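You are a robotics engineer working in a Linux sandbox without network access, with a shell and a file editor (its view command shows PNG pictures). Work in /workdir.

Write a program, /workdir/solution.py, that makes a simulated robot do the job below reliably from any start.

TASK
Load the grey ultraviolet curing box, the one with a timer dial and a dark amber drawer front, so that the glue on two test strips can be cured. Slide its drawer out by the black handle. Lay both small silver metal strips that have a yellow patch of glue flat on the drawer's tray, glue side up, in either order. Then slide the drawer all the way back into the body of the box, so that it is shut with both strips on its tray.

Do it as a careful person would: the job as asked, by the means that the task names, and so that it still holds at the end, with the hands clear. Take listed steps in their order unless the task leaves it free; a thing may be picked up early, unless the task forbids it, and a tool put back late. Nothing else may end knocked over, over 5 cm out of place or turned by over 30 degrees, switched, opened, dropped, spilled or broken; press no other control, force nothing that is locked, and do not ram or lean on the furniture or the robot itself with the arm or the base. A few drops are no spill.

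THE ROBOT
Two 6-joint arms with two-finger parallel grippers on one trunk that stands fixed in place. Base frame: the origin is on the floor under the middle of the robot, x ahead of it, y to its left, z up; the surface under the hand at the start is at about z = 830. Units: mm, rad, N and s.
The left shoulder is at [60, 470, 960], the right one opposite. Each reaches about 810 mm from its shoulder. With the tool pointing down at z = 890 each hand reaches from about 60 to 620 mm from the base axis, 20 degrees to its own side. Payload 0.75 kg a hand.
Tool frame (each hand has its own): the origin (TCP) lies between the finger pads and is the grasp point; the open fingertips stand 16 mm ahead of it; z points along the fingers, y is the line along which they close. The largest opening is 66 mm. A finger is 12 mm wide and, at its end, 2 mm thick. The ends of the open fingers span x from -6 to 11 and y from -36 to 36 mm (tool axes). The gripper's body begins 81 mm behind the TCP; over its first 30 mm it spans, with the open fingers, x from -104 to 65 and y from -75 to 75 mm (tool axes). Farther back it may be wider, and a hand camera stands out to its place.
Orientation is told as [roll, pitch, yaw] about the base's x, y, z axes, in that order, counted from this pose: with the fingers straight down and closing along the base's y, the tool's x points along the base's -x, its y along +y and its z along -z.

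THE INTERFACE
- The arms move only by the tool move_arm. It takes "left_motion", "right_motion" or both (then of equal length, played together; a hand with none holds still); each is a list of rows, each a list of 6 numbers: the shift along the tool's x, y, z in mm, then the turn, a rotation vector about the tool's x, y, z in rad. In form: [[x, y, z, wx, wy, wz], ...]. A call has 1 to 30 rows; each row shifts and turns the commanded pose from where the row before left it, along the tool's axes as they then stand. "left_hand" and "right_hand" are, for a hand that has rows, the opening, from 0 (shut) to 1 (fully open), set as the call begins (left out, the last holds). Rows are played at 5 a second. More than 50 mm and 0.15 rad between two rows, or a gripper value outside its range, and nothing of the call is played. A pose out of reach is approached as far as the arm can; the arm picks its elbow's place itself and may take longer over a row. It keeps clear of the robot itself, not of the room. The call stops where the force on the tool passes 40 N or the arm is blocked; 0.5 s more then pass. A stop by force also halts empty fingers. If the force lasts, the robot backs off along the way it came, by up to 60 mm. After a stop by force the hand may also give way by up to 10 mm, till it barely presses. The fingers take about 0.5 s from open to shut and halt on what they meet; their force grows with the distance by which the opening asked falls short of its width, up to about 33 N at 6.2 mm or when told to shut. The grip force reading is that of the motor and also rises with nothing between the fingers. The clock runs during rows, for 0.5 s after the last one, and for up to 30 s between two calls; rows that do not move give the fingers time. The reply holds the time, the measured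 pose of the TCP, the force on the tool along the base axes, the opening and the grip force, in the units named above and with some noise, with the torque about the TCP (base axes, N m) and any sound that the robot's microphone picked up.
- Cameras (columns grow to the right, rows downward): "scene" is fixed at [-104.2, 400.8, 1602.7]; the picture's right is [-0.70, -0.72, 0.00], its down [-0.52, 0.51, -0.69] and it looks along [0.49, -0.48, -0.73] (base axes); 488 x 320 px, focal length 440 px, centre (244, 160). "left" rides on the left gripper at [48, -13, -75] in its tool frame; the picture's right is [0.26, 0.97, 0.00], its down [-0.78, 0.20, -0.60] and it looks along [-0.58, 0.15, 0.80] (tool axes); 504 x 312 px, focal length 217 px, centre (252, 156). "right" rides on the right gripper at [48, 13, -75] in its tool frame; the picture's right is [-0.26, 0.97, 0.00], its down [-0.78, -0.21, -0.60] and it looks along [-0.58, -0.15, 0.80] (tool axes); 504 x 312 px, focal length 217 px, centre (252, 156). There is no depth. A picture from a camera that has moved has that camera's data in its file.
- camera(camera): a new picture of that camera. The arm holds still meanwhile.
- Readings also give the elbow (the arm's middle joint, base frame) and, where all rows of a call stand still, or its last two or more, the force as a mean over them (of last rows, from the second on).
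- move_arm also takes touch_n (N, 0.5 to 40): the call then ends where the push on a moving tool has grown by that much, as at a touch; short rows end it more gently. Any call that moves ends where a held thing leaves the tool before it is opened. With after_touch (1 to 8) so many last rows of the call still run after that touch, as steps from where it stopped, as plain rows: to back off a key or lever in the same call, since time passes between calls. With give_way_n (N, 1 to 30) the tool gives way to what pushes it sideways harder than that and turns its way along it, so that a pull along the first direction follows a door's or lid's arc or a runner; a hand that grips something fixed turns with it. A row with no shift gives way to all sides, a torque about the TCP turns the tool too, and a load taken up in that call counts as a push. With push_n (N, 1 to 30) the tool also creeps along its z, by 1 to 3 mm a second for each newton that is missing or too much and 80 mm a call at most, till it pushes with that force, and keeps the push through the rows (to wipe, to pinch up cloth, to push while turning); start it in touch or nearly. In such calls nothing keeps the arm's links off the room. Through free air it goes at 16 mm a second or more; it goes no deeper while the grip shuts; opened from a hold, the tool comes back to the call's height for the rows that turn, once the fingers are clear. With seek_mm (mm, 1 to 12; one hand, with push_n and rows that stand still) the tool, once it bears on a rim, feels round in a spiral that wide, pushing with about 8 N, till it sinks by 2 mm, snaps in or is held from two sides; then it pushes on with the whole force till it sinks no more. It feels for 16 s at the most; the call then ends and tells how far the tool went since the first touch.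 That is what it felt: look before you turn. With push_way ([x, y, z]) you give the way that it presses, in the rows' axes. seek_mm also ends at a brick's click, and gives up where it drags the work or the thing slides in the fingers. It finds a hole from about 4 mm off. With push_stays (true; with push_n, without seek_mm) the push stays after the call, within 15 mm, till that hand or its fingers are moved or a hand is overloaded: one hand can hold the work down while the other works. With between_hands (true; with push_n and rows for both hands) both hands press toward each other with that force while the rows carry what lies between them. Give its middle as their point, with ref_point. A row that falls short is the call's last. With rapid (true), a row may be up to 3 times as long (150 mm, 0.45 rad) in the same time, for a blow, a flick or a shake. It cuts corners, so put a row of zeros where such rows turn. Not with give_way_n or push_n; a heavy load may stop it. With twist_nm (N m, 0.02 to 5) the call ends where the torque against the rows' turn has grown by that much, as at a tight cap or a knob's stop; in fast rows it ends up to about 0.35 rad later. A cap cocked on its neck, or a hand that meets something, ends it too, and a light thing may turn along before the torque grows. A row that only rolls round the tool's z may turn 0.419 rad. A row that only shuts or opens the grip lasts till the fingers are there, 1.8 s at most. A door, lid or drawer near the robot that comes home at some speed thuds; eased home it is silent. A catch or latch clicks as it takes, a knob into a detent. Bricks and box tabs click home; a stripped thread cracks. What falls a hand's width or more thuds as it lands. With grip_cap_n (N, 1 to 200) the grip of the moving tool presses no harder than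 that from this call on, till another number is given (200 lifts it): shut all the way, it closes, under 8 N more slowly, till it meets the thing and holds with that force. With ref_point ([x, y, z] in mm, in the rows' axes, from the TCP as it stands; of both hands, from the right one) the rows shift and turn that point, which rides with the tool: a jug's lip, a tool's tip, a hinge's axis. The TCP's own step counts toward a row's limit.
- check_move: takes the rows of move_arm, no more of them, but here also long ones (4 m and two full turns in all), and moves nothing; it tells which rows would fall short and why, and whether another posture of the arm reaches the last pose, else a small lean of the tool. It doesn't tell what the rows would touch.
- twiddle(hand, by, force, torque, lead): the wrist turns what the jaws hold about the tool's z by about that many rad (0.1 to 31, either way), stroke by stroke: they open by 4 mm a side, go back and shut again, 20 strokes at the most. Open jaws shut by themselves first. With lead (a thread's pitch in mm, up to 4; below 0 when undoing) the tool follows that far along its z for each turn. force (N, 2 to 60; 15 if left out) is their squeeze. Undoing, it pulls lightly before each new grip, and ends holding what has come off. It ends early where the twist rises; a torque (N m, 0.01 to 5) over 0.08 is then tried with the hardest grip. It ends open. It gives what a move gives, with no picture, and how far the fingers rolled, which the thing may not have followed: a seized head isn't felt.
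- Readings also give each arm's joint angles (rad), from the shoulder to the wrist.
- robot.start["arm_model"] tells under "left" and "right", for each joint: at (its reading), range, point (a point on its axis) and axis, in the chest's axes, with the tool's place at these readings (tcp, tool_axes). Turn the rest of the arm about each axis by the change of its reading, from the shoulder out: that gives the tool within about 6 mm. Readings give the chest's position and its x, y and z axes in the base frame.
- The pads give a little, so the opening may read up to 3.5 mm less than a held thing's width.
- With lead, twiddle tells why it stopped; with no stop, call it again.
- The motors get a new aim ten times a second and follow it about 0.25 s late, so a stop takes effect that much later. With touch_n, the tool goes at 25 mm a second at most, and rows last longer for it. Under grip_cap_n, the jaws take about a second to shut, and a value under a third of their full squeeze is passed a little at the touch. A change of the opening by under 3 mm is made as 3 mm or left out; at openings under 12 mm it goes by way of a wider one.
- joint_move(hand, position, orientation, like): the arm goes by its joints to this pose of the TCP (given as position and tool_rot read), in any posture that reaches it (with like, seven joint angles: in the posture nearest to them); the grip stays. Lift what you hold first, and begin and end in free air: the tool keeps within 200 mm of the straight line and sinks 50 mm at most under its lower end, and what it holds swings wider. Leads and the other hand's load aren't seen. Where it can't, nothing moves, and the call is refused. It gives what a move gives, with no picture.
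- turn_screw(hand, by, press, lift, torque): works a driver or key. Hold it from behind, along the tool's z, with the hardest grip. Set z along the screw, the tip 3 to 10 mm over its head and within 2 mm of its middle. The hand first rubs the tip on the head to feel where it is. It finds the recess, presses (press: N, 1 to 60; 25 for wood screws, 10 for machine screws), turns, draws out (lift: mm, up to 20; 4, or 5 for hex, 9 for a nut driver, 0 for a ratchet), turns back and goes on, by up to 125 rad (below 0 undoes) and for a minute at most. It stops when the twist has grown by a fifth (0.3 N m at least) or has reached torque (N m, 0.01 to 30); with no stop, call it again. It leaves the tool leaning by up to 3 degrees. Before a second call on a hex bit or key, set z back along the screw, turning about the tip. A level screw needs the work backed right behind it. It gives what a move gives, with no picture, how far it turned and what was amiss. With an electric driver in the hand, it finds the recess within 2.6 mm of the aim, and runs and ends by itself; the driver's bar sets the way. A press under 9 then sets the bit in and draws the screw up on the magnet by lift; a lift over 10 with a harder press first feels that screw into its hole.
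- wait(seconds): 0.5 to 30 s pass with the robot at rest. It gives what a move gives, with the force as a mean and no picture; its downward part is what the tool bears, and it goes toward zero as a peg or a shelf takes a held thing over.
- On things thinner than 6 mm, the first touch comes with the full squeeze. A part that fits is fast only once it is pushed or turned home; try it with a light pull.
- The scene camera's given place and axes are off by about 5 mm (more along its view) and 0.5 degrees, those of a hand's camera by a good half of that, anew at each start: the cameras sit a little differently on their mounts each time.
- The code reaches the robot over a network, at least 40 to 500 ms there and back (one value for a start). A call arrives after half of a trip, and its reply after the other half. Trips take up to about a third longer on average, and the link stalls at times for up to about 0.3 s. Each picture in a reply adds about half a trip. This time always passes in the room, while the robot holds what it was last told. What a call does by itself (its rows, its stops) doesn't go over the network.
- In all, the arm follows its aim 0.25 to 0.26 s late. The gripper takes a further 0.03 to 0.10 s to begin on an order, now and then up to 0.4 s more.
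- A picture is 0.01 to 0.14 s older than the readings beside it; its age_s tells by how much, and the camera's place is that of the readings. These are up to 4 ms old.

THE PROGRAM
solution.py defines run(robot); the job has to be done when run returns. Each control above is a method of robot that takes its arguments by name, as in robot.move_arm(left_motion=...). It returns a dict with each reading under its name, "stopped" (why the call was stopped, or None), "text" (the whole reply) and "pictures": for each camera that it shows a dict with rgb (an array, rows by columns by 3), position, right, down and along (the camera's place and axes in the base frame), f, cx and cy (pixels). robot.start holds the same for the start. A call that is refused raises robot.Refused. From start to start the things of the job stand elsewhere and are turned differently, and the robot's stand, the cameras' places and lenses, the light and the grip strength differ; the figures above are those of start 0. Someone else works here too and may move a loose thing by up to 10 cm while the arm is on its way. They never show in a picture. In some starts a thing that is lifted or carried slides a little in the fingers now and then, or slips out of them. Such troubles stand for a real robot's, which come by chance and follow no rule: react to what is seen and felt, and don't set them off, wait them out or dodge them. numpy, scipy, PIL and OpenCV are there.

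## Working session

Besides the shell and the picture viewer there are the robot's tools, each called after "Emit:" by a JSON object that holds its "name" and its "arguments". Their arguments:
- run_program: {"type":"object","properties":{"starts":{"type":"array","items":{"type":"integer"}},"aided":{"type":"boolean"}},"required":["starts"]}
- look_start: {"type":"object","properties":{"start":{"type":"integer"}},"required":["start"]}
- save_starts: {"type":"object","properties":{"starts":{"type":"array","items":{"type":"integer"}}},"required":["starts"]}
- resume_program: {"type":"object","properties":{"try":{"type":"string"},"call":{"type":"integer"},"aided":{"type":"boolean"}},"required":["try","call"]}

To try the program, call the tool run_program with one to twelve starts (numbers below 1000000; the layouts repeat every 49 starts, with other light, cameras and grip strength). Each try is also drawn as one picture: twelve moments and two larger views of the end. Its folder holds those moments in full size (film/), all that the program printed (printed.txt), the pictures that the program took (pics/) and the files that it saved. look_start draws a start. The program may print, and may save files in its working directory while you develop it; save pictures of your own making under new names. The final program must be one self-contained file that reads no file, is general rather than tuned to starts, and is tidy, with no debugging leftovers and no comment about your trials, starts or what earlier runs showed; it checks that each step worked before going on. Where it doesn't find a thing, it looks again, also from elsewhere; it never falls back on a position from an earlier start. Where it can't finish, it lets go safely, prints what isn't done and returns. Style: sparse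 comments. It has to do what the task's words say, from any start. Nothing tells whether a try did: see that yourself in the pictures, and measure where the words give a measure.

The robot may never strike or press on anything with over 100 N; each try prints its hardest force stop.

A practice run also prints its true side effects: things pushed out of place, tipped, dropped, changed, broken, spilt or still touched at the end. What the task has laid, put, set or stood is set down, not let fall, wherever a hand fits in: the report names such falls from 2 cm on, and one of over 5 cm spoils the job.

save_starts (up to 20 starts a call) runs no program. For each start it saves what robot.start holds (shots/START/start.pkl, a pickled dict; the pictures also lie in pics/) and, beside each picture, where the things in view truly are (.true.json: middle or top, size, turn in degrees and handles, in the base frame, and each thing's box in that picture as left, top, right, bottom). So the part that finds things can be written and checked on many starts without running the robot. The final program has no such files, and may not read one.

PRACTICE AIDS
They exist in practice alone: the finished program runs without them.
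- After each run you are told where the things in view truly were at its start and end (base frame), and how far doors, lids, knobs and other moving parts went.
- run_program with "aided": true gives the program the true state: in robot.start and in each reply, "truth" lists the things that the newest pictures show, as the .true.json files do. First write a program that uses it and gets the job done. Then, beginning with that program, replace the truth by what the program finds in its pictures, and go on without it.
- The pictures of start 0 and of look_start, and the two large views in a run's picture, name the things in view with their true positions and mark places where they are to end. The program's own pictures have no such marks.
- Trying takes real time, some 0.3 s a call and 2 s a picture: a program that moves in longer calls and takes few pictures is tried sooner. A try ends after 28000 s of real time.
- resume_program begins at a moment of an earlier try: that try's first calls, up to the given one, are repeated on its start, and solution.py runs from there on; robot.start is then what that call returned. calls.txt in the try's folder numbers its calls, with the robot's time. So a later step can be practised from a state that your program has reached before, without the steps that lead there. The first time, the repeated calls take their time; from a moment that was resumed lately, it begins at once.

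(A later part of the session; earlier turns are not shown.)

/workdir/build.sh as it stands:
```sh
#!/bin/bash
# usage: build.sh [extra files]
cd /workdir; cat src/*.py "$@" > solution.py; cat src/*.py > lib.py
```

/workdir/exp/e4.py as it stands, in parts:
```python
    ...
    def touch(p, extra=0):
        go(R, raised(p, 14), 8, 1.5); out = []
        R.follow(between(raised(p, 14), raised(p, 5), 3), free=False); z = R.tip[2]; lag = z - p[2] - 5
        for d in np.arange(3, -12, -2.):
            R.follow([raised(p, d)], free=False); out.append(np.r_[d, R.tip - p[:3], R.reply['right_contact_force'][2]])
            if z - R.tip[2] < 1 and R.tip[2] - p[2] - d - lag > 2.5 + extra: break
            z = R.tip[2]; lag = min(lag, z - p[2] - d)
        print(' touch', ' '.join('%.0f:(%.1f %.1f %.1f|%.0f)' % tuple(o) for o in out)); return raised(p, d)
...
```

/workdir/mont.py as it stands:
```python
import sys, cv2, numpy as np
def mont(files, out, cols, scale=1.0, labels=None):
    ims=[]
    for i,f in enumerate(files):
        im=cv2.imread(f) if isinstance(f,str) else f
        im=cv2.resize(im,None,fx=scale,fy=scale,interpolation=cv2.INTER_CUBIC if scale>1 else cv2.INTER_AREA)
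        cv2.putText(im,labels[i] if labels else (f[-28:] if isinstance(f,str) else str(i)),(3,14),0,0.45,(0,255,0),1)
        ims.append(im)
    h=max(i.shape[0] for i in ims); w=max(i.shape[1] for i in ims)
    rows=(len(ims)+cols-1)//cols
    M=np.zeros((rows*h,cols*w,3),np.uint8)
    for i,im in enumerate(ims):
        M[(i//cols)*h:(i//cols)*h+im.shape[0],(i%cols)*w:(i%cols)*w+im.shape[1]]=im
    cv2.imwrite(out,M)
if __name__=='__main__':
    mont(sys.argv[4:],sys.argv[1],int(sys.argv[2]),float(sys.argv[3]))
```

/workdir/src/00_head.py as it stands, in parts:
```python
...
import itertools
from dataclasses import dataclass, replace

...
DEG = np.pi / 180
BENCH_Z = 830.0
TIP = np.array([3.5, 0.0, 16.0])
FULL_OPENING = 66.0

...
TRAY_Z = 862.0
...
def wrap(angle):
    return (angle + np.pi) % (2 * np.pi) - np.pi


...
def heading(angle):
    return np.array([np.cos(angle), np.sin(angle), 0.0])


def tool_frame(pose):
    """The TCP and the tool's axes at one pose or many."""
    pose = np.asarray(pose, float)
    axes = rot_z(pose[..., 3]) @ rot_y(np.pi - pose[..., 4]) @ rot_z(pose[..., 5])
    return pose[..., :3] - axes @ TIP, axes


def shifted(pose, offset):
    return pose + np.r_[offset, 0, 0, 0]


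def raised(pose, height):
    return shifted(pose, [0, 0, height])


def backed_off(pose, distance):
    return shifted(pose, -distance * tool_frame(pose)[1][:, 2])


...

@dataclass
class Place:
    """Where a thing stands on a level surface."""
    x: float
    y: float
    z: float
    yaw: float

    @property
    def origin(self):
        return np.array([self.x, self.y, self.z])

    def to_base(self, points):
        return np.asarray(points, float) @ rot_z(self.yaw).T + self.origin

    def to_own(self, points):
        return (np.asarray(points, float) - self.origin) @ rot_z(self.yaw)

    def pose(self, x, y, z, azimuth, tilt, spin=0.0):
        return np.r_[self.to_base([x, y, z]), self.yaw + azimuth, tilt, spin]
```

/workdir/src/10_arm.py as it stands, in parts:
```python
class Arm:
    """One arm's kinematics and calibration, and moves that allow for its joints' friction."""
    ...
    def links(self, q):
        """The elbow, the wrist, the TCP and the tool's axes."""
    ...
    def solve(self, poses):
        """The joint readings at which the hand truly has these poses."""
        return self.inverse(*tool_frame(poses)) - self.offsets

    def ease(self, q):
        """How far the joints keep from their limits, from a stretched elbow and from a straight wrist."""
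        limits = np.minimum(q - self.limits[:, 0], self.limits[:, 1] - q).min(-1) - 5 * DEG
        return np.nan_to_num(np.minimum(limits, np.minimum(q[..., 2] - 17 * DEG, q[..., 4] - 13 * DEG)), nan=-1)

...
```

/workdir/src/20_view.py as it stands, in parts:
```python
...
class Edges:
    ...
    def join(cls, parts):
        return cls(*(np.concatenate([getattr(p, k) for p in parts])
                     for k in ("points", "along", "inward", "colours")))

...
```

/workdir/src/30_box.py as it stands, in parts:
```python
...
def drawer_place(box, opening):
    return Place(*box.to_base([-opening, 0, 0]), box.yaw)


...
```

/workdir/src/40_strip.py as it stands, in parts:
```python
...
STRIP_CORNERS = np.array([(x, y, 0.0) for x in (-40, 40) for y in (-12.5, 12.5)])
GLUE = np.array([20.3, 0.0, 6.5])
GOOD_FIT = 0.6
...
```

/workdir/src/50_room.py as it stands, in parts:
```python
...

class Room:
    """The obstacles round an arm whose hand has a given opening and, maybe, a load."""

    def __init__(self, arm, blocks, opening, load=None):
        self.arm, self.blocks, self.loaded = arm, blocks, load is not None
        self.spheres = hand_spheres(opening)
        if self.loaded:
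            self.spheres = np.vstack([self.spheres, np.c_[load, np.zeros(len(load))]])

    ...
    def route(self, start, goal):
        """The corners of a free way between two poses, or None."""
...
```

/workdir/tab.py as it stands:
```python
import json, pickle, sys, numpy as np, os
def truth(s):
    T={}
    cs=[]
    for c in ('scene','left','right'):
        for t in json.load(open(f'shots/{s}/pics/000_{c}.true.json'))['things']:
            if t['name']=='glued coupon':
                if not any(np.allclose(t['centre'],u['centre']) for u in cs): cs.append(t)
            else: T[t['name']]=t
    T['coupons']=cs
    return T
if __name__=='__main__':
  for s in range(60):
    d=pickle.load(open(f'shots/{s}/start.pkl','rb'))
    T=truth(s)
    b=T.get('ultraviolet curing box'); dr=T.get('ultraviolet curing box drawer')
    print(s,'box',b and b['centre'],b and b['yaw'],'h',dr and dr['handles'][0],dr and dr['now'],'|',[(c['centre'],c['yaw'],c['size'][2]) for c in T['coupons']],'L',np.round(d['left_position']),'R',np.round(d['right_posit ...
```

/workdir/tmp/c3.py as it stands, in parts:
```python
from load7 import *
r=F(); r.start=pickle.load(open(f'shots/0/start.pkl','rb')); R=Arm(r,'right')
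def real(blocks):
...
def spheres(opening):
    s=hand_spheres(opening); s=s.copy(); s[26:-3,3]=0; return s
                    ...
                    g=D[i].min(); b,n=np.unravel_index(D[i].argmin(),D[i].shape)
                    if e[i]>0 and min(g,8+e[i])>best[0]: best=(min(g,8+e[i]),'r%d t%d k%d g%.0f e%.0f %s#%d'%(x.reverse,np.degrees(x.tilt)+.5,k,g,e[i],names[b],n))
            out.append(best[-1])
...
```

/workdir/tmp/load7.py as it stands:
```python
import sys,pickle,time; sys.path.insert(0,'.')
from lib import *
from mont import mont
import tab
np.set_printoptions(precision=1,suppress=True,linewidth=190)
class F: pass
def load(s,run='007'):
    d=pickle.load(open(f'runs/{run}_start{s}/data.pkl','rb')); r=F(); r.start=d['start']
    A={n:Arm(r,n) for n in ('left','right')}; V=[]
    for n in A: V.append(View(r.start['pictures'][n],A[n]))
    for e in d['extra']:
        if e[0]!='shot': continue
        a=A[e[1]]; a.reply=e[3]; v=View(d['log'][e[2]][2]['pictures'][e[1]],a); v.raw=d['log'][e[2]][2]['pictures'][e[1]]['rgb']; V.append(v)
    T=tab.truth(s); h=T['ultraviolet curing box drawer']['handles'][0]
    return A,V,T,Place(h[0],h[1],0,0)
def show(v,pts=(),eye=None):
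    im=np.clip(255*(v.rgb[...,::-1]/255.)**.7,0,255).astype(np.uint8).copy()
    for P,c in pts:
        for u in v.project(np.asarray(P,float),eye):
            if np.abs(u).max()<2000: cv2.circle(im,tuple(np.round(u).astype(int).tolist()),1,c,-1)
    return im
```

```bash
cd /workdir && cp -r src tmp/src_ctx2
python - <<'EOF'
import re
s=open('src/50_room.py').read()
a=s.index('@dataclass\nclass Block'); b=s.index('class Room:')
s=s[:a]+'''@dataclass
class Block:
    """An obstacle in a place's own axes, with the room to leave round it. Supports may be touched."""
    place: Place
    low: tuple
    high: tuple
    margin: float = 6.0
    support: bool = False

    def distance(self, points):
        own = self.place.to_own(points)
        x, y, z = (np.maximum(self.low[i] - own[..., i], own[..., i] - self.high[i]) for i in range(3))
        outside = np.sqrt(np.maximum(x, 0) ** 2 + np.maximum(y, 0) ** 2 + np.maximum(z, 0) ** 2)
        return outside + np.minimum(np.maximum(np.maximum(x, y), z), 0)


BENCH = Block(Place(0, 0, 0, 0), (-2000, -2000, 0), (2000, 2000, BENCH_Z), 4, True)


def box_blocks(box, opening):
    drawer = drawer_place(box, opening)
    return [Block(box, (38, -160, 0), (340, 160, 1060)),
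            Block(box, (21, -118, 984), (40, -82, 1020), 8),
            Block(box, (31, 36, 964), (40, 128, 992), 8),
            Block(drawer, (29, -154, 0), (37, 154, 936), 4),
            Block(drawer, (-5, -55, 884), (30, 55, 896)),
            Block(drawer, (37, -145, 0), (300, 145, TRAY_Z), 5, True)]


def analyser_blocks(button):
    """The white instrument beside the box, from its red button."""
    return [Block(button, (-45, -150, 0), (315, 50, 905), 9),
            Block(button, (35, -138, 0), (315, 38, 985), 9),
            Block(button, (62, -100, 0), (88, 0, 1020), 9)]


def strip_block(strip):
    return Block(strip, (-40, -12.5, -5), (40, 12.5, 10), 1)


def hand_spheres(opening):
    """The hand's shape as rows of x, y, z and radius, in tool axes."""
    finger = [(-1, 1, 16, 1), (8, 1, 16, 1), (-4, 3, 4, 1), (11, 3, 4, 1), (-9, 4, -10, 2), (14, 8, -10, 2),
              (-16, 8, -32, 5), (20, 6, -32, 5), (14, 24, -32, 5), (-25, 8, -57, 6), (-25, 38, -60, 6),
              (30, 8, -52, 6), (28, 38, -55, 6)]
    fingers = [(x, side * (opening / 2 + y), z, r) for x, y, z, r in finger for side in (-1, 1)]
    rail = [*itertools.product((-32, 32), range(-75, 76, 15), [-81], [3]),
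            *itertools.product((-32, 32), (-75, 75), (-96, -111), [3]),
            *itertools.product((-11, 11), (-75, 75), [-81], [3])]
    cameras = [*itertools.product((-106, -70), (-23, 0, 23), (-74, -120), [5]),
               *itertools.product([66], (-30, -10, 10, 30), (-79, -105), [4])]
    return np.array([*fingers, *rail, *cameras, (0, 0, -135, 50), (0, 0, -168, 48), (0, 0, -200, 52)], float)


'''+s[b:]
s=s.replace("np.c_[load, np.zeros(len(load))]","np.c_[load, np.full(len(load), 3)]")
open('src/50_room.py','w').write(s)
EOF
cat > src/60_plan.py <<'EOF'


TILTS = np.array([0, 12, 22, 30, 36, 42, 46, 50]) * DEG
HOVER = 50.0
PINCH_OPENING = 46.0
RELEASE_OPENING = 37.0
STRIP_OUTLINE = np.array([(x, y, 0.0) for x in np.linspace(-43, 43, 5) for y in (-12.5, 12.5)])


@dataclass
class Move:
    """A strip's way to a target, pinched and carried or pressed and dragged. At both poses the fingertips touch."""
    strip: Place
    target: Place
    start: np.ndarray
    end: np.ndarray
    dragged: bool = False

    def load(self):
        tcp, axes = tool_frame(self.start)
        return (self.strip.to_base(STRIP_OUTLINE) - tcp) @ axes

    def carried(self):
        """Where a carry begins and ends: just clear of the surfaces, so that a slip is no fall."""
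        return [raised(pose, 12 if on_tray(place) else 17)
                for pose, place in ((self.start, self.strip), (self.end, self.target))]


def on_tray(strip):
    return strip.z > (BENCH_Z + TRAY_Z) / 2


def pinch_poses(arm, places):
    """The poses that pinch strips by the edges of their bare half, by place, direction and tilt."""
    x, y, z, yaw = np.array([astuple(place) for place in places]).T[..., None, None]
    reverse = np.array([[0], [1]])
    bearing = arm.bearing((x, y))
    azimuth = bearing + wrap(yaw + np.pi * reverse - bearing)
    along = np.where(reverse, -21 - 6 * np.sin(TILTS), -20 + 6 * np.sin(TILTS))
    return np.stack(np.broadcast_arrays(x + along * np.cos(yaw), y + along * np.sin(yaw),
                                        z + TIP_HALF * np.sin(TILTS), azimuth, TILTS, 0), -1)


def touch_scores(arm, blocks, poses, opening):
    """How roomy it is to come down to each pose; minus infinity where that cannot be."""
    flat = poses.reshape(-1, 6)
    room = Room(arm, blocks, opening)
    scores = np.full(len(flat), 20.0)
    for stage in (raised(flat, 7), backed_off(flat, HOVER), raised(flat, 18)):
        left = scores >= 0
        beside, over = room.gaps(stage[left])
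        scores[left] = np.where(over >= 0, np.minimum(scores[left], beside), -1)
    return (np.where(scores >= 0, scores, -np.inf) - 4 * flat[:, 4]).reshape(poses.shape[:-1])


class Spots:
    """Places for a strip, with the poses that pinch it there and their scores."""

    def __init__(self, arm, blocks, places, opening):
        self.places, self.poses = places, pinch_poses(arm, places)
        self.scores = touch_scores(arm, blocks, self.poses, opening)

    def favour(self, bonus):
        self.scores = self.scores + np.array(bonus)[:, None, None]

    def best(self):
        return self.scores.max((1, 2))


def tray_room(drawer, strip):
    """How far a strip keeps inside the rim of the tray."""
    corners = drawer.to_own(strip.to_base(STRIP_CORNERS))
    return min(corners[:, 0].min() - 38, 235 - corners[:, 0].max(), 140 - np.abs(corners[:, 1]).max())


def apart(places, others):
    """The distances between the middle lines of strips."""
    a, b = (np.array([p.to_base([(x, 0, 0) for x in (-38, -13, 13, 38)])[:, :2].T for p in group], np.float32)
            for group in (places, others))
    return np.sqrt(((a[:, None, :, :, None] - b[None, :, :, None]) ** 2).sum(2).min((2, 3)))


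def tray_spots(arm, blocks, drawer, laid):
    """Places on the tray beside the strips laid there; the first strip leaves room for the second."""
    places = [Place(*drawer.to_base([x, y, TRAY_Z]), drawer.yaw + yaw * DEG + back)
              for x in range(95, 186, 10) for y in (-86, -78, -70, -60, -45, -25)
              for yaw in range(10, 121, 10) for back in (0, np.pi)]
    spots = Spots(arm, blocks + [strip_block(strip) for strip in laid], places, RELEASE_OPENING)
    room = np.array([tray_room(drawer, place) for place in places])
    spots.favour(np.where(room > 11, np.minimum(room, 32) + 0.15 * np.minimum(room, 55), -np.inf))
    usable = np.flatnonzero(np.isfinite(spots.best()))
    if laid or len(usable):
        others, worth = (laid, 0) if laid else ([places[i] for i in usable], 0.8 * spots.best()[usable])
        gaps = apart(places, others)
        pairs = np.where(gaps > 39, worth + np.minimum(gaps, 50), -np.inf)
        spots.favour(pairs.min(1) if laid else pairs.max(1))
    return spots


def lies_free(blocks, places):
    """Whether strips at these places would keep clear of all things."""
    edges = np.array([place.to_base(STRIP_OUTLINE + [0, 0, 3]) for place in places])
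    return np.all([block.distance(edges).min(1) > 16 for block in blocks if block is not BENCH], 0)


def bench_spots(arm, blocks, box):
    """Places on the bench beside the open drawer."""
    side = np.sign(box.to_own(arm.shoulder)[1])
    places = [Place(*box.to_base([x, side * y, BENCH_Z]), box.yaw - side * yaw * DEG + back)
              for x in (-140, -110, -80, -50, -20) for y in (210, 240, 270, 300, 330)
              for yaw in range(0, 121, 15) for back in (0, np.pi)]
    return Spots(arm, blocks, list(itertools.compress(places, lies_free(blocks, places))), PINCH_OPENING)


def carries(arm, blocks, strip, spots):
    """Ways to carry a strip to the spots that have a free path, best first."""
    grasps = Spots(arm, blocks, [strip], PINCH_OPENING)
    ways = np.array([np.linalg.norm(place.origin - strip.origin) for place in spots.places])
    turns = np.abs(grasps.poses - spots.poses)[..., 3]
    total = grasps.scores + spots.scores - 0.02 * ways[:, None, None] - 2 * turns
    for _ in range(8):
        if not np.isfinite(total).any():
            return
        spot, reverse, tilt = np.unravel_index(total.argmax(), total.shape)
        move = Move(strip, spots.places[spot], grasps.poses[0, reverse, tilt], spots.poses[spot, reverse, tilt])
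        if Room(arm, blocks, 25, move.load()).route(*move.carried()):
            yield move
        total[spot] = -np.inf
        total[:, reverse, tilt] -= 6


def restage(arm, blocks, open_blocks, box, strip, tray):
    """A carry to a place on the bench from which the strip can go to the tray, or None."""
    spots = bench_spots(arm, open_blocks, box)
    spots.favour(1.5 * (spots.scores + tray.scores.max(0)).max((1, 2)))
    return next((move for move in carries(arm, blocks, strip, spots)
                 if next(carries(arm, open_blocks, move.target, tray), None)), None)


def drag(arm, blocks, box, strip):
    """A drag with shut fingertips to where the strip can be pinched, or None."""
    steps = [length * heading(angle * DEG) for length in (40, 70, 100, 140, 190) for angle in range(0, 360, 15)]
    targets = [Place(*(strip.origin + step), strip.yaw) for step in steps]
    pinches = Spots(arm, blocks, targets, PINCH_OPENING).best()
    own = box.to_own([target.origin for target in targets])
    worth = (np.where(np.isfinite(pinches), 30 + 1.5 * pinches, 0) - 0.06 * np.linalg.norm(steps, axis=1)
             - 0.05 * np.hypot(own[:, 0] + 80, np.abs(own[:, 1]) - 270))

    point = strip.to_base([-22, 0, STRIP_THICKNESS])
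    presses = np.array([np.r_[point + [0, 0, TIP_HALF * np.sin(tilt)], arm.bearing(point) + turn * DEG, tilt, 0]
                        for turn in range(-70, 71, 10) for tilt in TILTS[1:]])
    scores = touch_scores(arm, blocks, presses, 0)
    presses, scores = presses[np.isfinite(scores)], scores[np.isfinite(scores)]
    moves = []
    for i in np.argsort(-worth) if len(presses) else ():
        way = np.outer(np.linspace(0.2, 1, 9), steps[i])
        if own[i, 0] > -150 and lies_free(blocks, [Place(*(strip.origin + step), strip.yaw) for step in way]).all():
            along = touch_scores(arm, blocks, presses[:, None] + np.c_[way, np.zeros((9, 3))], 0).min(1)
            k = np.argmax(scores + along)
            if np.isfinite(along[k]):
                move = Move(strip, targets[i], presses[k], shifted(presses[k], steps[i]), dragged=True)
                moves.append((worth[i] + scores[k] + along[k], move))
        if len(moves) == 6:
            break
    return max(moves, key=lambda entry: entry[0])[1] if moves else None
EOF
python - <<'EOF'
s=open('/workdir/src/00_head.py').read()
s=s.replace("from dataclasses import dataclass, replace","from dataclasses import astuple, dataclass, replace")
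s=s.replace("FULL_OPENING = 66.0","TIP_HALF = 4.75\nFULL_OPENING = 66.0")
s=s.replace('''def backed_off(pose, distance):
    return shifted(pose, -distance * tool_frame(pose)[1][:, 2])''','''def backed_off(pose, distance):
    along = tool_frame(pose)[1][..., 2]
    return pose - distance * np.concatenate([along, 0 * along], -1)''')
open('/workdir/src/00_head.py','w').write(s)
s=open('/workdir/src/40_strip.py').read()
s=s.replace("GLUE = np.array","STRIP_THICKNESS = 3.5\nGLUE = np.array")
open('/workdir/src/40_strip.py','w').write(s)
EOF
./build.sh; cat > tmp/c1.py <<'EOF'
from load7 import *
from multiprocessing import Pool
def desc(m,box):
    if m is None: return 'NONE'
    o=box.to_own(m.target.origin); return '%s t%d>(%d,%d,%d)'%('drag' if m.dragged else 'r' if abs(wrap(m.start[3]-m.strip.yaw))>1 else 'f',round(np.degrees(m.start[4])),o[0],o[1],round(np.degrees(m.end[3])))
def one(s):
    t0=time.time(); r=F(); r.start=pickle.load(open(f'shots/{s}/start.pkl','rb')); R=Arm(r,'right')
    T=tab.truth(s); h=T['ultraviolet curing box drawer']['handles'][0]; box=Place(h[0],h[1],0,0); an=Place(h[0]+5,h[1]-450,0,0)
    S=[Place(*c['centre'][:2],830,np.radians(c['yaw'])) for c in T['coupons']]
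    base=lambda d:[BENCH]+box_blocks(box,d)+analyser_blocks(an); dr=drawer_place(box,199); out=[]; laid=[]
    for i,st in enumerate(S):
        oth=[strip_block(o) for o in S[i+1:]+laid]; bl=base(199)+oth; b0=base(0)+oth; txt=''
        tray=tray_spots(R,base(199),dr,laid)
        for k in range(4):
            m=next(carries(R,bl,st,tray),None)
            if m: break
            m1=restage(R,b0,bl,box,st,tray) or drag(R,b0,box,st); txt+=desc(m1,box)+' '
            if not m1: break
            st=m1.target
        txt+='T:'+desc(m,box)
        if m: laid.append(m.target); txt+=' room%.0f'%tray_room(dr,m.target)
        out.append(txt)
    return f'{s} {int(h[0])},{int(h[1])} '+' | '.join(out)+(' gap%.0f'%apart(laid[:1],laid[1:])[0,0] if len(laid)==2 else '')+' %.0fs'%(time.time()-t0)
if __name__=='__main__':
    with Pool(2) as p:
        for l in p.imap(one,[int(a) for a in sys.argv[1:]] or range(49)): print(l)
EOF
OMP_NUM_THREADS=1 OPENBLAS_NUM_THREADS=1 python tmp/c1.py
```

```text
0 460,150 f t0>(-110,-240,180) T:f t22>(-94,-45,100) room48 | drag t30>(-96,-207,58) T:f t36>(-24,-70,60) room29 gap49 2s
1 460,200 f t12>(-50,-210,75) T:f t36>(-24,-70,60) room29 | T:r t46>(-94,-78,110) room20 gap40 1s
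2 510,100 r t0>(-80,-300,120) T:r t22>(-74,-60,60) room39 | T:r t42>(-24,-86,50) room15 gap50 3s
3 460,100 drag t30>(50,-249,30) T:f t12>(-84,-25,90) room64 | drag t46>(47,-250,5) T:f t22>(-34,-70,50) room31 gap44 2s
4 560,200 f t12>(-50,-270,15) T:f t50>(-34,-70,70) room28 | drag t50>(-107,-274,-20) f t0>(-140,-270,75) T:f t50>(-94,-70,90) room30 gap47 1s
5 560,100 T:f t30>(-34,-70,60) room29 | T:f t22>(-104,-60,100) room38 gap45 1s
6 560,200 T:f t50>(-34,-70,70) room28 | drag t46>(-81,-270,0) r t12>(-140,-270,-105) T:f t50>(-94,-70,90) room30 gap47 1s
7 460,150 T:r t22>(-84,-70,60) room29 | T:f t30>(-24,-70,60) room29 gap52 1s
8 460,100 T:r t22>(-74,-25,50) room52 | T:r t0>(-64,-86,200) room29 gap43 2s
9 510,150 T:f t22>(-94,-60,90) room40 | drag t50>(-15,-288,-43) T:f t36>(-24,-70,60) room29 gap51 1s
10 510,150 r t0>(-50,-210,-75) T:f t36>(-104,-60,110) room32 | T:r t50>(-24,-70,60) room29 gap49 1s
11 560,150 T:r t46>(-24,-78,50) room23 | r t30>(-140,-300,180) T:f t36>(-104,-70,100) room28 gap49 2s
12 510,150 r t0>(-50,-240,195) T:f t36>(-24,-70,60) room29 | T:r t36>(-104,-86,110) room12 gap52 3s
13 410,150 T:r t22>(-84,-45,70) room52 | T:f t22>(-34,-70,50) room31 gap43 1s
14 510,150 r t22>(-140,-330,120) T:f t36>(-24,-70,60) room29 | r t30>(-140,-330,-105) T:f t36>(-104,-60,110) room32 gap49 2s
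15 510,200 T:f t36>(-94,-70,90) room30 | f t0>(-50,-300,15) T:f t42>(-34,-60,70) room38 gap49 1s
16 510,150 T:f t30>(-94,-60,100) room38 | r t12>(-20,-300,180) T:f t36>(-24,-70,60) room29 gap45 2s
17 560,150 T:r t50>(-24,-70,60) room29 | f t22>(-50,-240,15) T:f t42>(-104,-70,100) room28 gap55 1s
18 460,150 T:r t36>(-54,-25,60) room59 | T:f t36>(-24,-70,60) room29 gap48 1s
19 510,150 T:f t36>(-24,-70,60) room29 | T:f t22>(-94,-60,90) room40 gap51 1s
20 510,100 T:f t22>(-94,-45,100) room48 | f t0>(-80,-210,105) T:f t36>(-24,-70,60) room29 gap49 2s
21 460,100 f t30>(-20,-240,0) T:r t0>(-74,-86,190) room35 | drag t22>(-12,-323,-21) drag t12>(-47,-303,-36) drag t12>(-81,-283,-32) drag t12>(-101,-248,-27) T:NONE 85s
22 560,150 r t30>(-50,-210,90) T:r t50>(-24,-70,60) room29 | T:f t50>(-94,-45,100) room48 gap49 1s
23 560,100 T:f t36>(-24,-70,60) room29 | r t22>(-140,-330,120) T:f t36>(-104,-60,110) room32 gap49 1s
24 510,100 T:f t12>(-84,-70,90) room30 | drag t46>(7,-259,51) T:f t42>(-24,-60,70) room35 gap49 2s
25 510,150 T:f t36>(-104,-60,110) room32 | T:r t42>(-24,-78,50) room23 gap44 2s
26 510,200 T:f t50>(-24,-60,70) room35 | T:f t46>(-94,-60,100) room38 gap50 1s
27 560,150 r t50>(-20,-270,0) T:r t50>(-24,-70,60) room29 | drag t50>(-27,-302,11) T:f t36>(-104,-70,100) room28 gap55 1s
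28 510,150 drag t50>(-37,-285,-43) T:f t30>(-34,-70,60) room29 | T:f t46>(-104,-45,110) room32 gap44 1s
29 460,150 T:r t22>(-84,-70,60) room29 | T:f t22>(-24,-78,50) room23 gap49 1s
30 460,150 drag t50>(-84,-233,-2) T:f t22>(-94,-45,100) room48 | T:r t46>(-24,-78,50) room23 gap46 2s
31 460,150 T:f t22>(-94,-45,100) room48 | T:r t50>(-24,-70,60) room29 gap49 1s
32 510,150 T:r t50>(-74,-25,90) room74 | r t12>(-20,-300,180) T:f t36>(-24,-70,60) room29 gap47 1s
33 510,150 r t22>(-140,-330,-105) T:f t36>(-104,-60,110) room32 | drag t42>(-12,-282,-10) r t0>(-20,-330,120) T:f t36>(-24,-70,60) room29 gap49 3s
34 560,150 drag t22>(-99,-231,29) f t0>(-110,-210,90) T:f t42>(-34,-60,70) room38 | r t46>(-140,-330,-90) T:f t50>(-104,-60,100) room38 gap50 2s
35 460,200 f t12>(-110,-210,90) T:f t42>(-104,-60,110) room32 | T:r t50>(-24,-70,60) room29 gap49 1s
36 510,200 T:r t50>(-34,-70,60) room29 | T:f t36>(-94,-70,90) room30 gap41 1s
37 510,100 T:f t22>(-94,-45,100) room48 | T:r t42>(-34,-86,60) room13 gap49 3s
38 560,150 r t30>(-140,-300,180) T:f t42>(-34,-60,70) room38 | r t12>(-80,-270,180) T:f t42>(-104,-70,100) room28 gap52 2s
39 460,150 T:r t36>(-54,-25,60) room59 | NONE T:NONE 2s
40 510,100 T:r t22>(-74,-60,60) room39 | T:f t36>(-24,-70,60) room29 gap49 1s
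41 510,200 T:f t30>(-94,-86,90) room14 | T:f t42>(-34,-60,70) room38 gap47 1s
42 560,0 T:f t22>(-34,-70,50) room31 | drag t42>(-26,-244,52) T:r t12>(-84,-45,50) room42 gap56 3s
43 560,100 T:f t36>(-24,-70,60) room29 | NONE T:NONE 1s
44 560,200 r t22>(-110,-330,195) T:f t50>(-34,-70,70) room28 | T:f t46>(-94,-78,90) room22 gap48 1s
45 460,100 T:r t30>(-54,-25,20) room48 | r t30>(-50,-240,-60) T:r t0>(-74,-86,190) room35 gap50 4s
46 460,150 T:f t22>(-94,-45,100) room48 | drag t50>(-4,-286,-39) f t0>(-50,-210,90) T:f t36>(-24,-70,60) room29 gap49 3s
47 460,200 T:r t46>(-34,-70,50) room31 | r t12>(-80,-240,195) T:f t30>(-104,-60,100) room38 gap39 2s
48 410,150 T:f t22>(-94,-25,100) room48 | drag t42>(81,-302,13) T:f t12>(-54,-86,50) room15 gap42 2s
```

```bash
cd /workdir && cat > tmp/c5.py <<'EOF'
from load7 import *
r=F(); r.start=pickle.load(open(f'shots/0/start.pkl','rb')); R=Arm(r,'right')
names=['bench','body','dial','btn','amber','handle','tray','an0','an1','an2']
def gaps(room,poses):
    q=room.arm.solve(poses); e=np.degrees(room.arm.ease(q)); q=np.nan_to_num(q)
    elbow,wrist,tcp,axes=room.arm.links(q)
    fore=wrist[:,None]+np.linspace(.12,.8,6)[:,None]*(elbow-wrist)[:,None]
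    pts=np.concatenate([tcp[:,None]+room.spheres[:,:3]@np.swapaxes(axes,1,2),fore],1); rad=np.r_[room.spheres[:,3],np.full(6,46)]
    D=np.array([b.distance(pts)-rad-b.margin+(100*(np.arange(len(rad))<8) if b.support else 0) for b in room.blocks]).transpose(1,0,2)
    return e,D
for s in (39,43,24,27,48,3,9,28):
    T=tab.truth(s); h=T['ultraviolet curing box drawer']['handles'][0]; box=Place(h[0],h[1],0,0); an=Place(h[0]+5,h[1]-450,0,0)
    c=T['coupons'][1 if s!=28 else 0]; st=Place(*c['centre'][:2],830,np.radians(c['yaw'])); room=Room(R,[BENCH]+box_blocks(box,0)+analyser_blocks(an),0)
    for spins in ((0,),(-20,20),(-40,40)):
      for ax in (-22,-12):
        pt=st.to_base([ax,0,3.5]); G=[(a,t,sp) for a in range(-70,71,5) for t in (12,22,30,36,42,46,50,54) for sp in spins]
        P=np.array([np.r_[pt+[0,0,4.75*np.sin(t*DEG)],R.bearing(pt)+a*DEG,t*DEG,sp*DEG] for a,t,sp in G])
        e,D=gaps(room,P); e2,D2=gaps(room,backed_off(P,50)); e3,D3=gaps(room,raised(P,18)); D=np.minimum(D,np.minimum(D2,D3)); e=np.minimum(e,np.minimum(e2,e3))
        g=np.minimum(D.min((1,2)),1.5*e); i=g.argmax(); b,n=np.unravel_index(D[i].argmin(),D[i].shape)
        print(s,ax,G[i],'g%.0f e%.0f'%(D[i].min(),e[i]),names[b],room.spheres[n] if n<len(room.spheres) else 'fore', (g>0).sum())
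EOF
python tmp/c5.py
```

```text
39 -22 (0, 54, 0) g5 e1 bench [ 66. -30. -79.   4.] 2
39 -12 (0, 50, 0) g8 e2 body [-32.  75. -81.   3.] 5
39 -22 (-10, 54, 20) g-1 e0 bench [ 66. -30. -79.   4.] 0
39 -12 (0, 50, 20) g7 e2 bench [ 66. -30. -79.   4.] 3
39 -22 (0, 54, 40) g1 e1 bench [ 32. -75. -81.   3.] 2
39 -12 (0, 50, 40) g8 e2 bench [ 14.  -8. -10.   2.] 3
43 -22 (-55, 54, 0) g5 e-1 bench [ 66. -30. -79.   4.] 0
43 -12 (-55, 54, 0) g5 e2 bench [ 66. -30. -79.   4.] 4
43 -22 (-55, 54, -20) g-1 e-1 bench [ 66.  30. -79.   4.] 0
43 -12 (-55, 50, -20) g7 e1 bench [ 66.  30. -79.   4.] 2
43 -22 (-50, 50, -40) g1 e3 an1 [ 32. -75. -81.   3.] 1
43 -12 (-50, 50, -40) g4 e5 an0 [ 32. -75. -81.   3.] 5
24 -22 (15, 50, 0) g8 e7 body [-106.   23.  -74.    5.] 8
24 -12 (15, 50, 0) g10 e6 bench [ 14.  -8. -10.   2.] 9
24 -22 (15, 50, 20) g7 e7 bench [ 66. -30. -79.   4.] 9
24 -12 (15, 50, 20) g7 e6 bench [ 66. -30. -79.   4.] 9
24 -22 (15, 50, 40) g8 e7 bench [ 14.  -8. -10.   2.] 10
24 -12 (15, 50, 40) g8 e6 bench [ 14.  -8. -10.   2.] 9
27 -22 (0, 50, 0) g10 e5 bench [ 14.  -8. -10.   2.] 14
27 -12 (0, 50, 0) g10 e3 bench [ 14.  -8. -10.   2.] 9
27 -22 (0, 50, -20) g7 e5 bench [ 66.  30. -79.   4.] 22
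27 -12 (0, 50, 20) g6 e3 an0 [  32.  -75. -111.    3.] 10
27 -22 (0, 50, 40) g8 e5 bench [ 14.  -8. -10.   2.] 22
27 -12 (0, 50, -40) g8 e3 bench [ 14.   8. -10.   2.] 19
48 -22 (-10, 42, 0) g13 e9 bench [ 14.  -8. -10.   2.] 26
48 -12 (-10, 42, 0) g13 e8 an1 fore 28
48 -22 (-15, 42, 20) g12 e8 bench [ 14.  -8. -10.   2.] 40
48 -12 (-10, 42, 20) g12 e8 bench [ 14.  -8. -10.   2.] 40
48 -22 (-10, 42, 40) g11 e9 bench [ 14.  -8. -10.   2.] 29
48 -12 (-15, 42, 40) g11 e8 bench [ 14.  -8. -10.   2.] 32
3 -22 (-15, 42, 0) g13 e10 bench [ 14.  -8. -10.   2.] 33
3 -12 (-15, 42, 0) g13 e9 bench [ 14.  -8. -10.   2.] 33
3 -22 (-10, 42, 20) g12 e11 bench [ 14.  -8. -10.   2.] 59
3 -12 (-10, 42, 20) g12 e10 bench [ 14.  -8. -10.   2.] 56
3 -22 (0, 36, -40) g13 e8 an1 fore 68
3 -12 (-5, 42, -40) g11 e11 bench [ 14.   8. -10.   2.] 63
9 -22 (-70, 50, 0) g10 e20 bench [ 14.   8. -10.   2.] 13
9 -12 (-70, 46, 0) g10 e19 an1 [-106.  -23.  -74.    5.] 14
9 -22 (-70, 42, -20) g12 e21 bench [ 14.   8. -10.   2.] 28
9 -12 (-70, 42, -20) g12 e20 bench [ 14.   8. -10.   2.] 24
9 -22 (-70, 42, -40) g11 e21 bench [ 14.   8. -10.   2.] 35
9 -12 (-70, 36, -40) g13 e20 an0 [ 28. -38. -55.   6.] 35
28 -22 (-70, 46, 0) g11 e16 an1 [-106.  -23.  -74.    5.] 11
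28 -12 (-70, 46, 0) g11 e13 bench [ 14.  -8. -10.   2.] 13
28 -22 (-70, 42, -20) g12 e16 bench [ 14.   8. -10.   2.] 13
28 -12 (-70, 42, -20) g12 e14 bench [ 14.   8. -10.   2.] 12
28 -22 (-70, 42, -40) g11 e16 bench [ 14.   8. -10.   2.] 26
28 -12 (-70, 36, -40) g13 e14 an1 [-32. -75. -81.   3.] 29
```

```bash
cd /workdir && python - <<'EOF'
s=open('src/60_plan.py').read()
s=s.replace('''    scores = np.full(len(flat), 20.0)
''','''    scores = np.where(np.abs(flat[:, 3] - arm.bearing(flat.T)) < 105 * DEG, 20.0, -1)
''')
s=s.replace("np.where(room > 11,","np.where(room > 24,")
s=s.replace("for y in (-86, -78, -70, -60, -45, -25)","for y in (-76, -70, -62, -52, -40, -25)")
s=s.replace('''    point = strip.to_base([-22, 0, STRIP_THICKNESS])
    presses = np.array([np.r_[point + [0, 0, TIP_HALF * np.sin(tilt)], arm.bearing(point) + turn * DEG, tilt, 0]
                        for turn in range(-70, 71, 10) for tilt in TILTS[1:]])
    scores = touch_scores(arm, blocks, presses, 0)
    presses, scores = presses[np.isfinite(scores)], scores[np.isfinite(scores)]
''','''    presses = np.array([strip.pose(x, 0, STRIP_THICKNESS + TIP_HALF * np.sin(tilt), 0, tilt)
                        for x in (-22, -14) for tilt in [*TILTS[1:], 54 * DEG] for _ in range(37)])
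    presses[:, 3] = arm.bearing(strip.origin) + np.resize(np.linspace(-90, 90, 37) * DEG, len(presses))
    scores = touch_scores(arm, blocks, presses, 0) - 0.5 * strip.to_own(presses[:, :3])[:, 0]
    kept = np.argsort(-scores)[:min(60, np.isfinite(scores).sum())]
    presses, scores = presses[kept], scores[kept]
''')
open('src/60_plan.py','w').write(s)
EOF
./build.sh; OMP_NUM_THREADS=1 OPENBLAS_NUM_THREADS=1 python tmp/c1.py | cut -c1-190 | awk '/NONE|drag/ || NR%6==0'
```

```text
0 460,150 r t0>(-20,-240,-60) T:f t22>(-94,-52,100) room46 | drag t30>(-47,-214,59) T:f t36>(-24,-70,60) room29 gap46 2s
2 510,100 r t0>(-80,-300,120) T:r t22>(-84,-52,70) room46 | drag t42>(-56,-297,-42) f t0>(-110,-210,90) T:f t42>(-34,-62,70) room36 gap51 2s
3 460,100 drag t30>(7,-224,37) T:f t22>(-94,-25,100) room48 | drag t50>(101,-287,-3) f t0>(-110,-210,90) T:f t42>(-34,-62,70) room36 gap50 2s
4 560,200 f t12>(-50,-270,15) T:f t50>(-34,-70,70) room28 | drag t46>(-59,-287,-24) T:f t50>(-94,-70,90) room30 gap47 1s
5 560,100 T:f t22>(-104,-62,100) room36 | T:f t22>(-34,-76,50) room25 gap39 1s
6 560,200 T:f t50>(-34,-70,70) room28 | drag t54>(-81,-270,-5) drag t12>(-91,-309,29) drag t12>(-81,-270,31) drag t12>(-91,-309,29) T:NONE 2s
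9 510,150 T:f t22>(-104,-70,100) room28 | drag t50>(-15,-288,-48) T:f t36>(-24,-70,60) room29 gap55 1s
11 560,150 T:r t46>(-34,-70,50) room31 | r t30>(-140,-330,120) T:f t36>(-104,-70,100) room28 gap40 1s
17 560,150 T:r t50>(-24,-70,60) room29 | f t22>(-80,-240,15) T:f t42>(-104,-70,100) room28 gap55 1s
23 560,100 T:f t36>(-104,-62,110) room32 | r t22>(-140,-330,120) T:f t36>(-24,-70,60) room29 gap48 1s
24 510,100 T:f t12>(-84,-62,90) room38 | drag t46>(7,-259,54) T:f t42>(-24,-52,60) room29 gap42 2s
27 560,150 r t50>(-20,-270,0) T:r t50>(-24,-70,60) room29 | drag t54>(-27,-302,9) T:f t36>(-104,-70,100) room28 gap55 2s
28 510,150 drag t54>(-37,-285,-44) T:f t30>(-104,-62,100) room36 | T:f t42>(-34,-62,70) room36 gap50 1s
29 460,150 T:r t22>(-84,-70,60) room29 | r t0>(-50,-330,120) T:f t36>(-24,-70,60) room29 gap52 1s
30 460,150 drag t50>(-84,-233,0) T:f t22>(-94,-52,100) room46 | T:r t46>(-24,-76,50) room25 gap42 2s
33 510,150 drag t30>(-44,-293,-41) f t0>(-80,-240,75) T:f t36>(-104,-62,110) room32 | drag t36>(-12,-282,-7) r t0>(-20,-330,120) T:f t36>(-24,-70,60) room29 gap48 3s
34 560,150 drag t22>(-99,-231,36) r t0>(-110,-210,-60) T:f t36>(-104,-70,100) room28 | T:r t50>(-24,-70,60) room29 gap55 1s
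35 460,200 f t12>(-110,-210,90) T:f t42>(-104,-62,110) room32 | T:r t50>(-24,-70,60) room29 gap48 1s
39 460,150 T:r t36>(-54,-25,60) room59 | drag t50>(180,-221,28) drag t42>(-9,-221,29) T:r t46>(-24,-76,50) room25 gap49 2s
41 510,200 f t30>(-20,-240,15) T:f t42>(-34,-62,70) room36 | T:f t42>(-104,-70,100) room28 gap51 1s
42 560,0 T:f t22>(-34,-70,50) room31 | drag t36>(-26,-244,50) T:r t12>(-84,-52,50) room42 gap50 2s
43 560,100 T:f t36>(-24,-70,60) room29 | drag t54>(-60,-304,-36) r t12>(-80,-210,-60) T:f t36>(-104,-62,110) room32 gap48 4s
44 560,200 drag t22>(-137,-219,50) drag t22>(-99,-208,21) drag t22>(-137,-219,74) drag t22>(-99,-208,21) T:NONE | T:f t50>(-34,-70,70) room28 2s
46 460,150 T:f t22>(-94,-52,100) room46 | drag t46>(-4,-286,-57) f t0>(-110,-240,75) T:f t50>(-24,-62,70) room35 gap51 2s
47 460,200 T:r t46>(-34,-70,50) room31 | r t12>(-20,-330,120) T:f t30>(-104,-70,100) room28 gap40 1s
48 410,150 T:f t22>(-94,-25,100) room48 | drag t42>(81,-302,11) T:f t22>(-34,-70,50) room31 gap47 2s
```

```bash
cd /workdir && python - <<'EOF'
s=open('src/60_plan.py').read()
s=s.replace('''    scores = np.where(np.abs(flat[:, 3] - arm.bearing(flat.T)) < 105 * DEG, 20.0, -1)
''','''    turn = np.abs(flat[:, 3] - arm.bearing(flat.T))
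    scores = np.where(turn < turn_limit, 20.0, -1)
''')
s=s.replace("def touch_scores(arm, blocks, poses, opening):","def touch_scores(arm, blocks, poses, opening, turn_limit=155 * DEG):")
s=s.replace('''    return (np.where(scores >= 0, scores, -np.inf) - 4 * flat[:, 4]).reshape(poses.shape[:-1])''','''    scores = np.where(scores >= 0, scores, -np.inf) - 4 * flat[:, 4] - 12 * np.maximum(turn - 80 * DEG, 0)
    return scores.reshape(poses.shape[:-1])''')
s=s.replace('''    def __init__(self, arm, blocks, places, opening):
        self.places, self.poses = places, pinch_poses(arm, places)
        self.scores = touch_scores(arm, blocks, self.poses, opening)''','''    def __init__(self, arm, blocks, places, *limits):
        self.places, self.poses = places, pinch_poses(arm, places)
        self.scores = touch_scores(arm, blocks, self.poses, *limits)''')
s=s.replace("places, RELEASE_OPENING)","places, RELEASE_OPENING, 80 * DEG)")
s=s.replace("for yaw in range(0, 121, 15) for back in (0, np.pi)]","for yaw in range(0, 180, 15) for back in (0, np.pi)]")
open('src/60_plan.py','w').write(s)
EOF
./build.sh; OMP_NUM_THREADS=1 OPENBLAS_NUM_THREADS=1 python tmp/c1.py > tmp/c1.txt; grep -c NONE tmp/c1.txt; grep -E "NONE|^(6|44|21|2|33|46) " tmp/c1.txt; grep -o 'drag' tmp/c1.txt | wc -l; grep -oE ' [fr] t' tmp/c1.txt | wc -l
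```

```text
1
2 510,100 r t0>(-110,-240,90) T:r t22>(-84,-52,70) room46 | T:r t46>(-24,-76,50) room25 gap52 2s
6 560,200 T:f t50>(-34,-70,70) room28 | drag t54>(-81,-270,-5) r t12>(-140,-300,150) T:f t50>(-94,-70,90) room30 gap47 2s
21 460,100 f t30>(-20,-240,0) T:f t12>(-64,-40,60) room59 | T:f t22>(-34,-76,50) room25 gap41 2s
33 510,150 r t22>(-80,-240,-45) T:f t36>(-104,-62,110) room32 | drag t36>(-12,-282,-7) r t0>(-20,-300,135) T:f t36>(-24,-70,60) room29 gap48 3s
44 560,200 r t22>(-110,-330,195) T:f t50>(-34,-70,70) room28 | drag t12>(-79,-267,-29) drag t12>(-89,-306,59) drag t12>(-79,-267,-33) drag t12>(-89,-306,59) T:NONE 8s
46 460,150 T:f t22>(-94,-52,100) room46 | drag t50>(-4,-286,-42) f t0>(-110,-240,75) T:f t50>(-24,-62,70) room35 gap51 2s
22
34
```

```bash
cd /workdir && python - <<'EOF'
s=open('src/60_plan.py').read()
a=s.index('def tray_spots'); b=s.index('def lies_free')
s=s[:a]+'''def tray_spots(arm, blocks, drawer, laid):
    """The better places on the tray; the first strip leaves room for the second."""
    places = [Place(*drawer.to_base([x, y, TRAY_Z]), drawer.yaw + yaw * DEG + back)
              for x in range(90, 186, 8) for y in (-88, -82, -76, -70, -62, -52, -40, -25)
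              for yaw in range(10, 121, 10) for back in (0, np.pi)]
    spots = Spots(arm, blocks + [strip_block(strip) for strip in laid], places, RELEASE_OPENING, 80 * DEG)
    room = np.array([tray_room(drawer, place) for place in places])
    spots.keep(room > 10, np.interp(room, (10, 25, 32, 55), (0, 30, 37, 41)))
    if spots.places:
        gaps = apart(spots.places, laid or spots.places)
        pairs = np.interp(gaps, (36, 43, 50), (0, 14, 19), left=-np.inf)
        spots.keep(True, pairs.min(1) if laid else (pairs + spots.best()).max(1))
        spots.scores[spots.scores < spots.scores.max(initial=0) - 22] = -np.inf
    return spots


'''+s[b:]
s=s.replace('''    def favour(self, bonus):
        self.scores = self.scores + np.array(bonus)[:, None, None]

    def best(self):
        return self.scores.max((1, 2))
''','''    def best(self):
        return self.scores.max((1, 2))

    def keep(self, wanted, bonus):
        """Adds a bonus to each place and drops the unwanted and the unusable ones."""
        self.scores = self.scores + bonus[:, None, None]
        kept = wanted & np.isfinite(self.best())
        self.places = list(itertools.compress(self.places, kept))
        self.poses, self.scores = self.poses[kept], self.scores[kept]
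''')
s=s.replace('''def bench_spots(arm, blocks, box):
    """Places on the bench beside the open drawer."""
    side = np.sign(box.to_own(arm.shoulder)[1])
    places = [Place(*box.to_base([x, side * y, BENCH_Z]), box.yaw - side * yaw * DEG + back)
              for x in (-140, -110, -80, -50, -20) for y in (210, 240, 270, 300, 330)
              for yaw in range(0, 180, 15) for back in (0, np.pi)]
    return Spots(arm, blocks, list(itertools.compress(places, lies_free(blocks, places))), PINCH_OPENING)


''','')
s=s.replace('''    spots = bench_spots(arm, open_blocks, box)
    spots.favour(1.5 * (spots.scores + tray.scores.max(0)).max((1, 2)))
''','''    places = [Place(*box.to_base([x, -y, BENCH_Z]), box.yaw + yaw * DEG)
              for x in range(-130, -9, 30) for y in range(210, 331, 30) for yaw in range(0, 360, 15)]
    spots = Spots(arm, open_blocks, places, PINCH_OPENING)
    onward = spots.scores + tray.scores.max(0, initial=-np.inf)
    spots.keep(lies_free(open_blocks, places), 1.5 * onward.max((1, 2)))
''')
s=s.replace("np.abs(own[:, 1]) - 270","own[:, 1] + 270")
open('src/60_plan.py','w').write(s)
EOF
./build.sh; OMP_NUM_THREADS=1 OPENBLAS_NUM_THREADS=1 python tmp/c1.py > tmp/c1.txt; grep -c NONE tmp/c1.txt; grep -E "NONE|^(4|6|44|21|2|33|46) " tmp/c1.txt; grep -o 'drag' tmp/c1.txt | wc -l; grep -oE ' [fr] t' tmp/c1.txt | wc -l; grep -oE 'room[0-9]+' tmp/c1.txt | sort | uniq -c | head -8 | xargs;  grep -oE 'gap[0-9]+' tmp/c1.txt | sort | uniq -c | head -8 | xargs; grep -oE ' [0-9]+s$' tmp/c1.txt | sort -n | tail -3 | xargs
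```

```text
0
2 510,100 r t0>(-100,-300,135) T:f t22>(-93,-40,100) room49 | T:r t46>(-29,-76,50) room25 gap43 3s
4 560,200 f t12>(-40,-270,15) T:f t50>(-37,-70,70) room28 | drag t46>(-59,-287,-24) T:f t50>(-93,-70,90) room30 gap43 2s
6 560,200 T:f t50>(-37,-70,70) room28 | drag t54>(-81,-270,-5) r t12>(-130,-300,150) T:f t46>(-93,-76,90) room24 gap44 2s
21 460,100 f t30>(-10,-240,0) T:f t22>(-37,-70,40) room34 | r t0>(-100,-300,60) T:r t12>(-93,-52,60) room37 gap46 11s
33 510,150 r t22>(-70,-240,-45) T:f t36>(-101,-70,110) room28 | drag t36>(-12,-282,-7) r t0>(-40,-330,135) T:f t36>(-37,-25,60) room42 gap47 4s
44 560,200 r t22>(-130,-330,195) T:f t50>(-37,-70,70) room28 | T:f t46>(-93,-76,90) room24 gap44 1s
46 460,150 T:f t22>(-101,-40,100) room41 | drag t50>(-4,-286,-42) f t0>(-40,-210,90) T:f t36>(-29,-62,60) room34 gap50 3s
18
33
1 room22 2 room24 4 room25 12 room28 8 room29 10 room30 2 room31 7 room33
1 gap39 1 gap40 2 gap41 2 gap42 5 gap43 7 gap44 3 gap45 3 gap46
8s 9s 11s
```

```bash
cd /workdir && cat tmp/b10.py; cat tmp/b8.py | head -40; python - <<'EOF'
import pickle,numpy as np
P=np.array([[*(d:=pickle.load(open(f'shots/{s}/start.pkl','rb')))['left_position'],*d['right_position'],d['arm_model']['right']['point'][1][1],d['chest position'][2]] for s in range(60)])
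print(P.min(0),P.max(0))
print(d.keys())
EOF
```

```text
from load7 import *
out=pickle.load(open('tmp/cal.pkl','rb'))
ims=[];lab=[];E=[];t=time.time();n=0
for s in out:
    A,V,T,tb,box=out[s]
    P=[Place(*box.to_base(tb.to_own([*c['centre'][:2],830])),np.radians(c['yaw'])+box.yaw) for c in T['coupons']]
    for i,v in enumerate(V):
        hit=set()
        for g in glue_patches(v,830):
            p,q=strip_at(v,g,830); n+=1
            d=[np.linalg.norm(t_.to_base(GLUE_MIDDLE)-g) for t_ in P]; k=np.argmin(d); dist=np.linalg.norm(g-v.camera()[0])
            e=np.r_[P[k].to_own(p.origin),np.degrees(wrap(p.yaw-P[k].yaw))]
            true=d[k]<45
            if true: hit.add(k); E.append(np.r_[e,q,dist])
            if (true and (q<.5 or abs(e[3])>8)) or (not true and q>.3):
                print(s,i,true,e,'%.2f'%q,round(dist))
                m=v.project(g).round(); im=show(v,[(p.to_base(strip_edges(p.to_own(v.camera()[0]),'light').points)[::2],(255,0,255))])
                ims.append(cv2.resize(cv2.getRectSubPix(im,(101,101),tuple(m)),None,fx=2,fy=2,interpolation=cv2.INTER_CUBIC)); lab.append(f'{s} {i} {true} {q:.2f}')
        for k in set((0,1))-hit:
            u=v.project(P[k].to_base([(0,-15,5),(40,15,5),(0,15,5),(40,-15,5)]))
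            if not v.covered(u).any():
                print('missed',s,i,k); ims.append(cv2.resize(cv2.getRectSubPix(show(v),(101,101),tuple(u.mean(0))),None,fx=2,fy=2)); lab.append(f'{s} {i} missed')
E=np.array(E); print(len(E),n,(time.time()-t)/n); G=E[E[:,4]>=.5]; print(len(G),G.mean(0),G.std(0)); G=G[G[:,5]<280]; print(len(G),G.mean(0),G.std(0))
mont(ims[:42],'tmp/m.png',7,1,lab)
from load7 import *
import lib
out={}
for s in (0,4,9,13,27,35):
    A,V,T,tb=load(s); arms=list(A.values()); t=time.time()
    for a,v in zip(arms,V):
        a.outline_shift=fit_mount(v); a.mount[:3]=a.outline_shift
    for v in V: v.hidden=v.finger_mask()
    box=find_box(V[2]); box=calibrate(box,arms,V); ok=[]
    for v in V[3:]+V[:2]:
        ok.append(int(sight_box(v,box)))
        if ok[-1]: box=calibrate(box,arms,V)
    out[s]=pickle.loads(pickle.dumps((A,V,T,tb,box)))
    print(s,ok,box.origin-tb.origin)
    m=lib.MOUNT_SPREAD.copy(); lib.MOUNT_SPREAD[:3]=10; box=calibrate(box,arms,V); lib.MOUNT_SPREAD[:]=m
    print('   loose',box.origin-tb.origin,[(a.mount[:3]-a.outline_shift) for a in arms])
pickle.dump(out,open('tmp/cal.pkl','wb'))
[ 260.9   75.8 1035.   260.3 -211.1 1047.8 -470.   959.8] [ 387.9  755.6 1152.9  362.6   -7.2 1119.7 -470.   960.2]
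dict_keys(['stopped', 'text', 'clock', 'left_position', 'left_tool_rot', 'left_contact_force', 'left_wrist_torque', 'left_width', 'left_grasp_force', 'left_joint angles', 'left_elbow', 'right_position', 'right_tool_rot', 'right_contact_force', 'right_wrist_torque', 'right_width', 'right_grasp_force', 'right_joint angles', 'right_elbow', 'chest position', 'chest axes', 'pictures', 'arm_model'])
```

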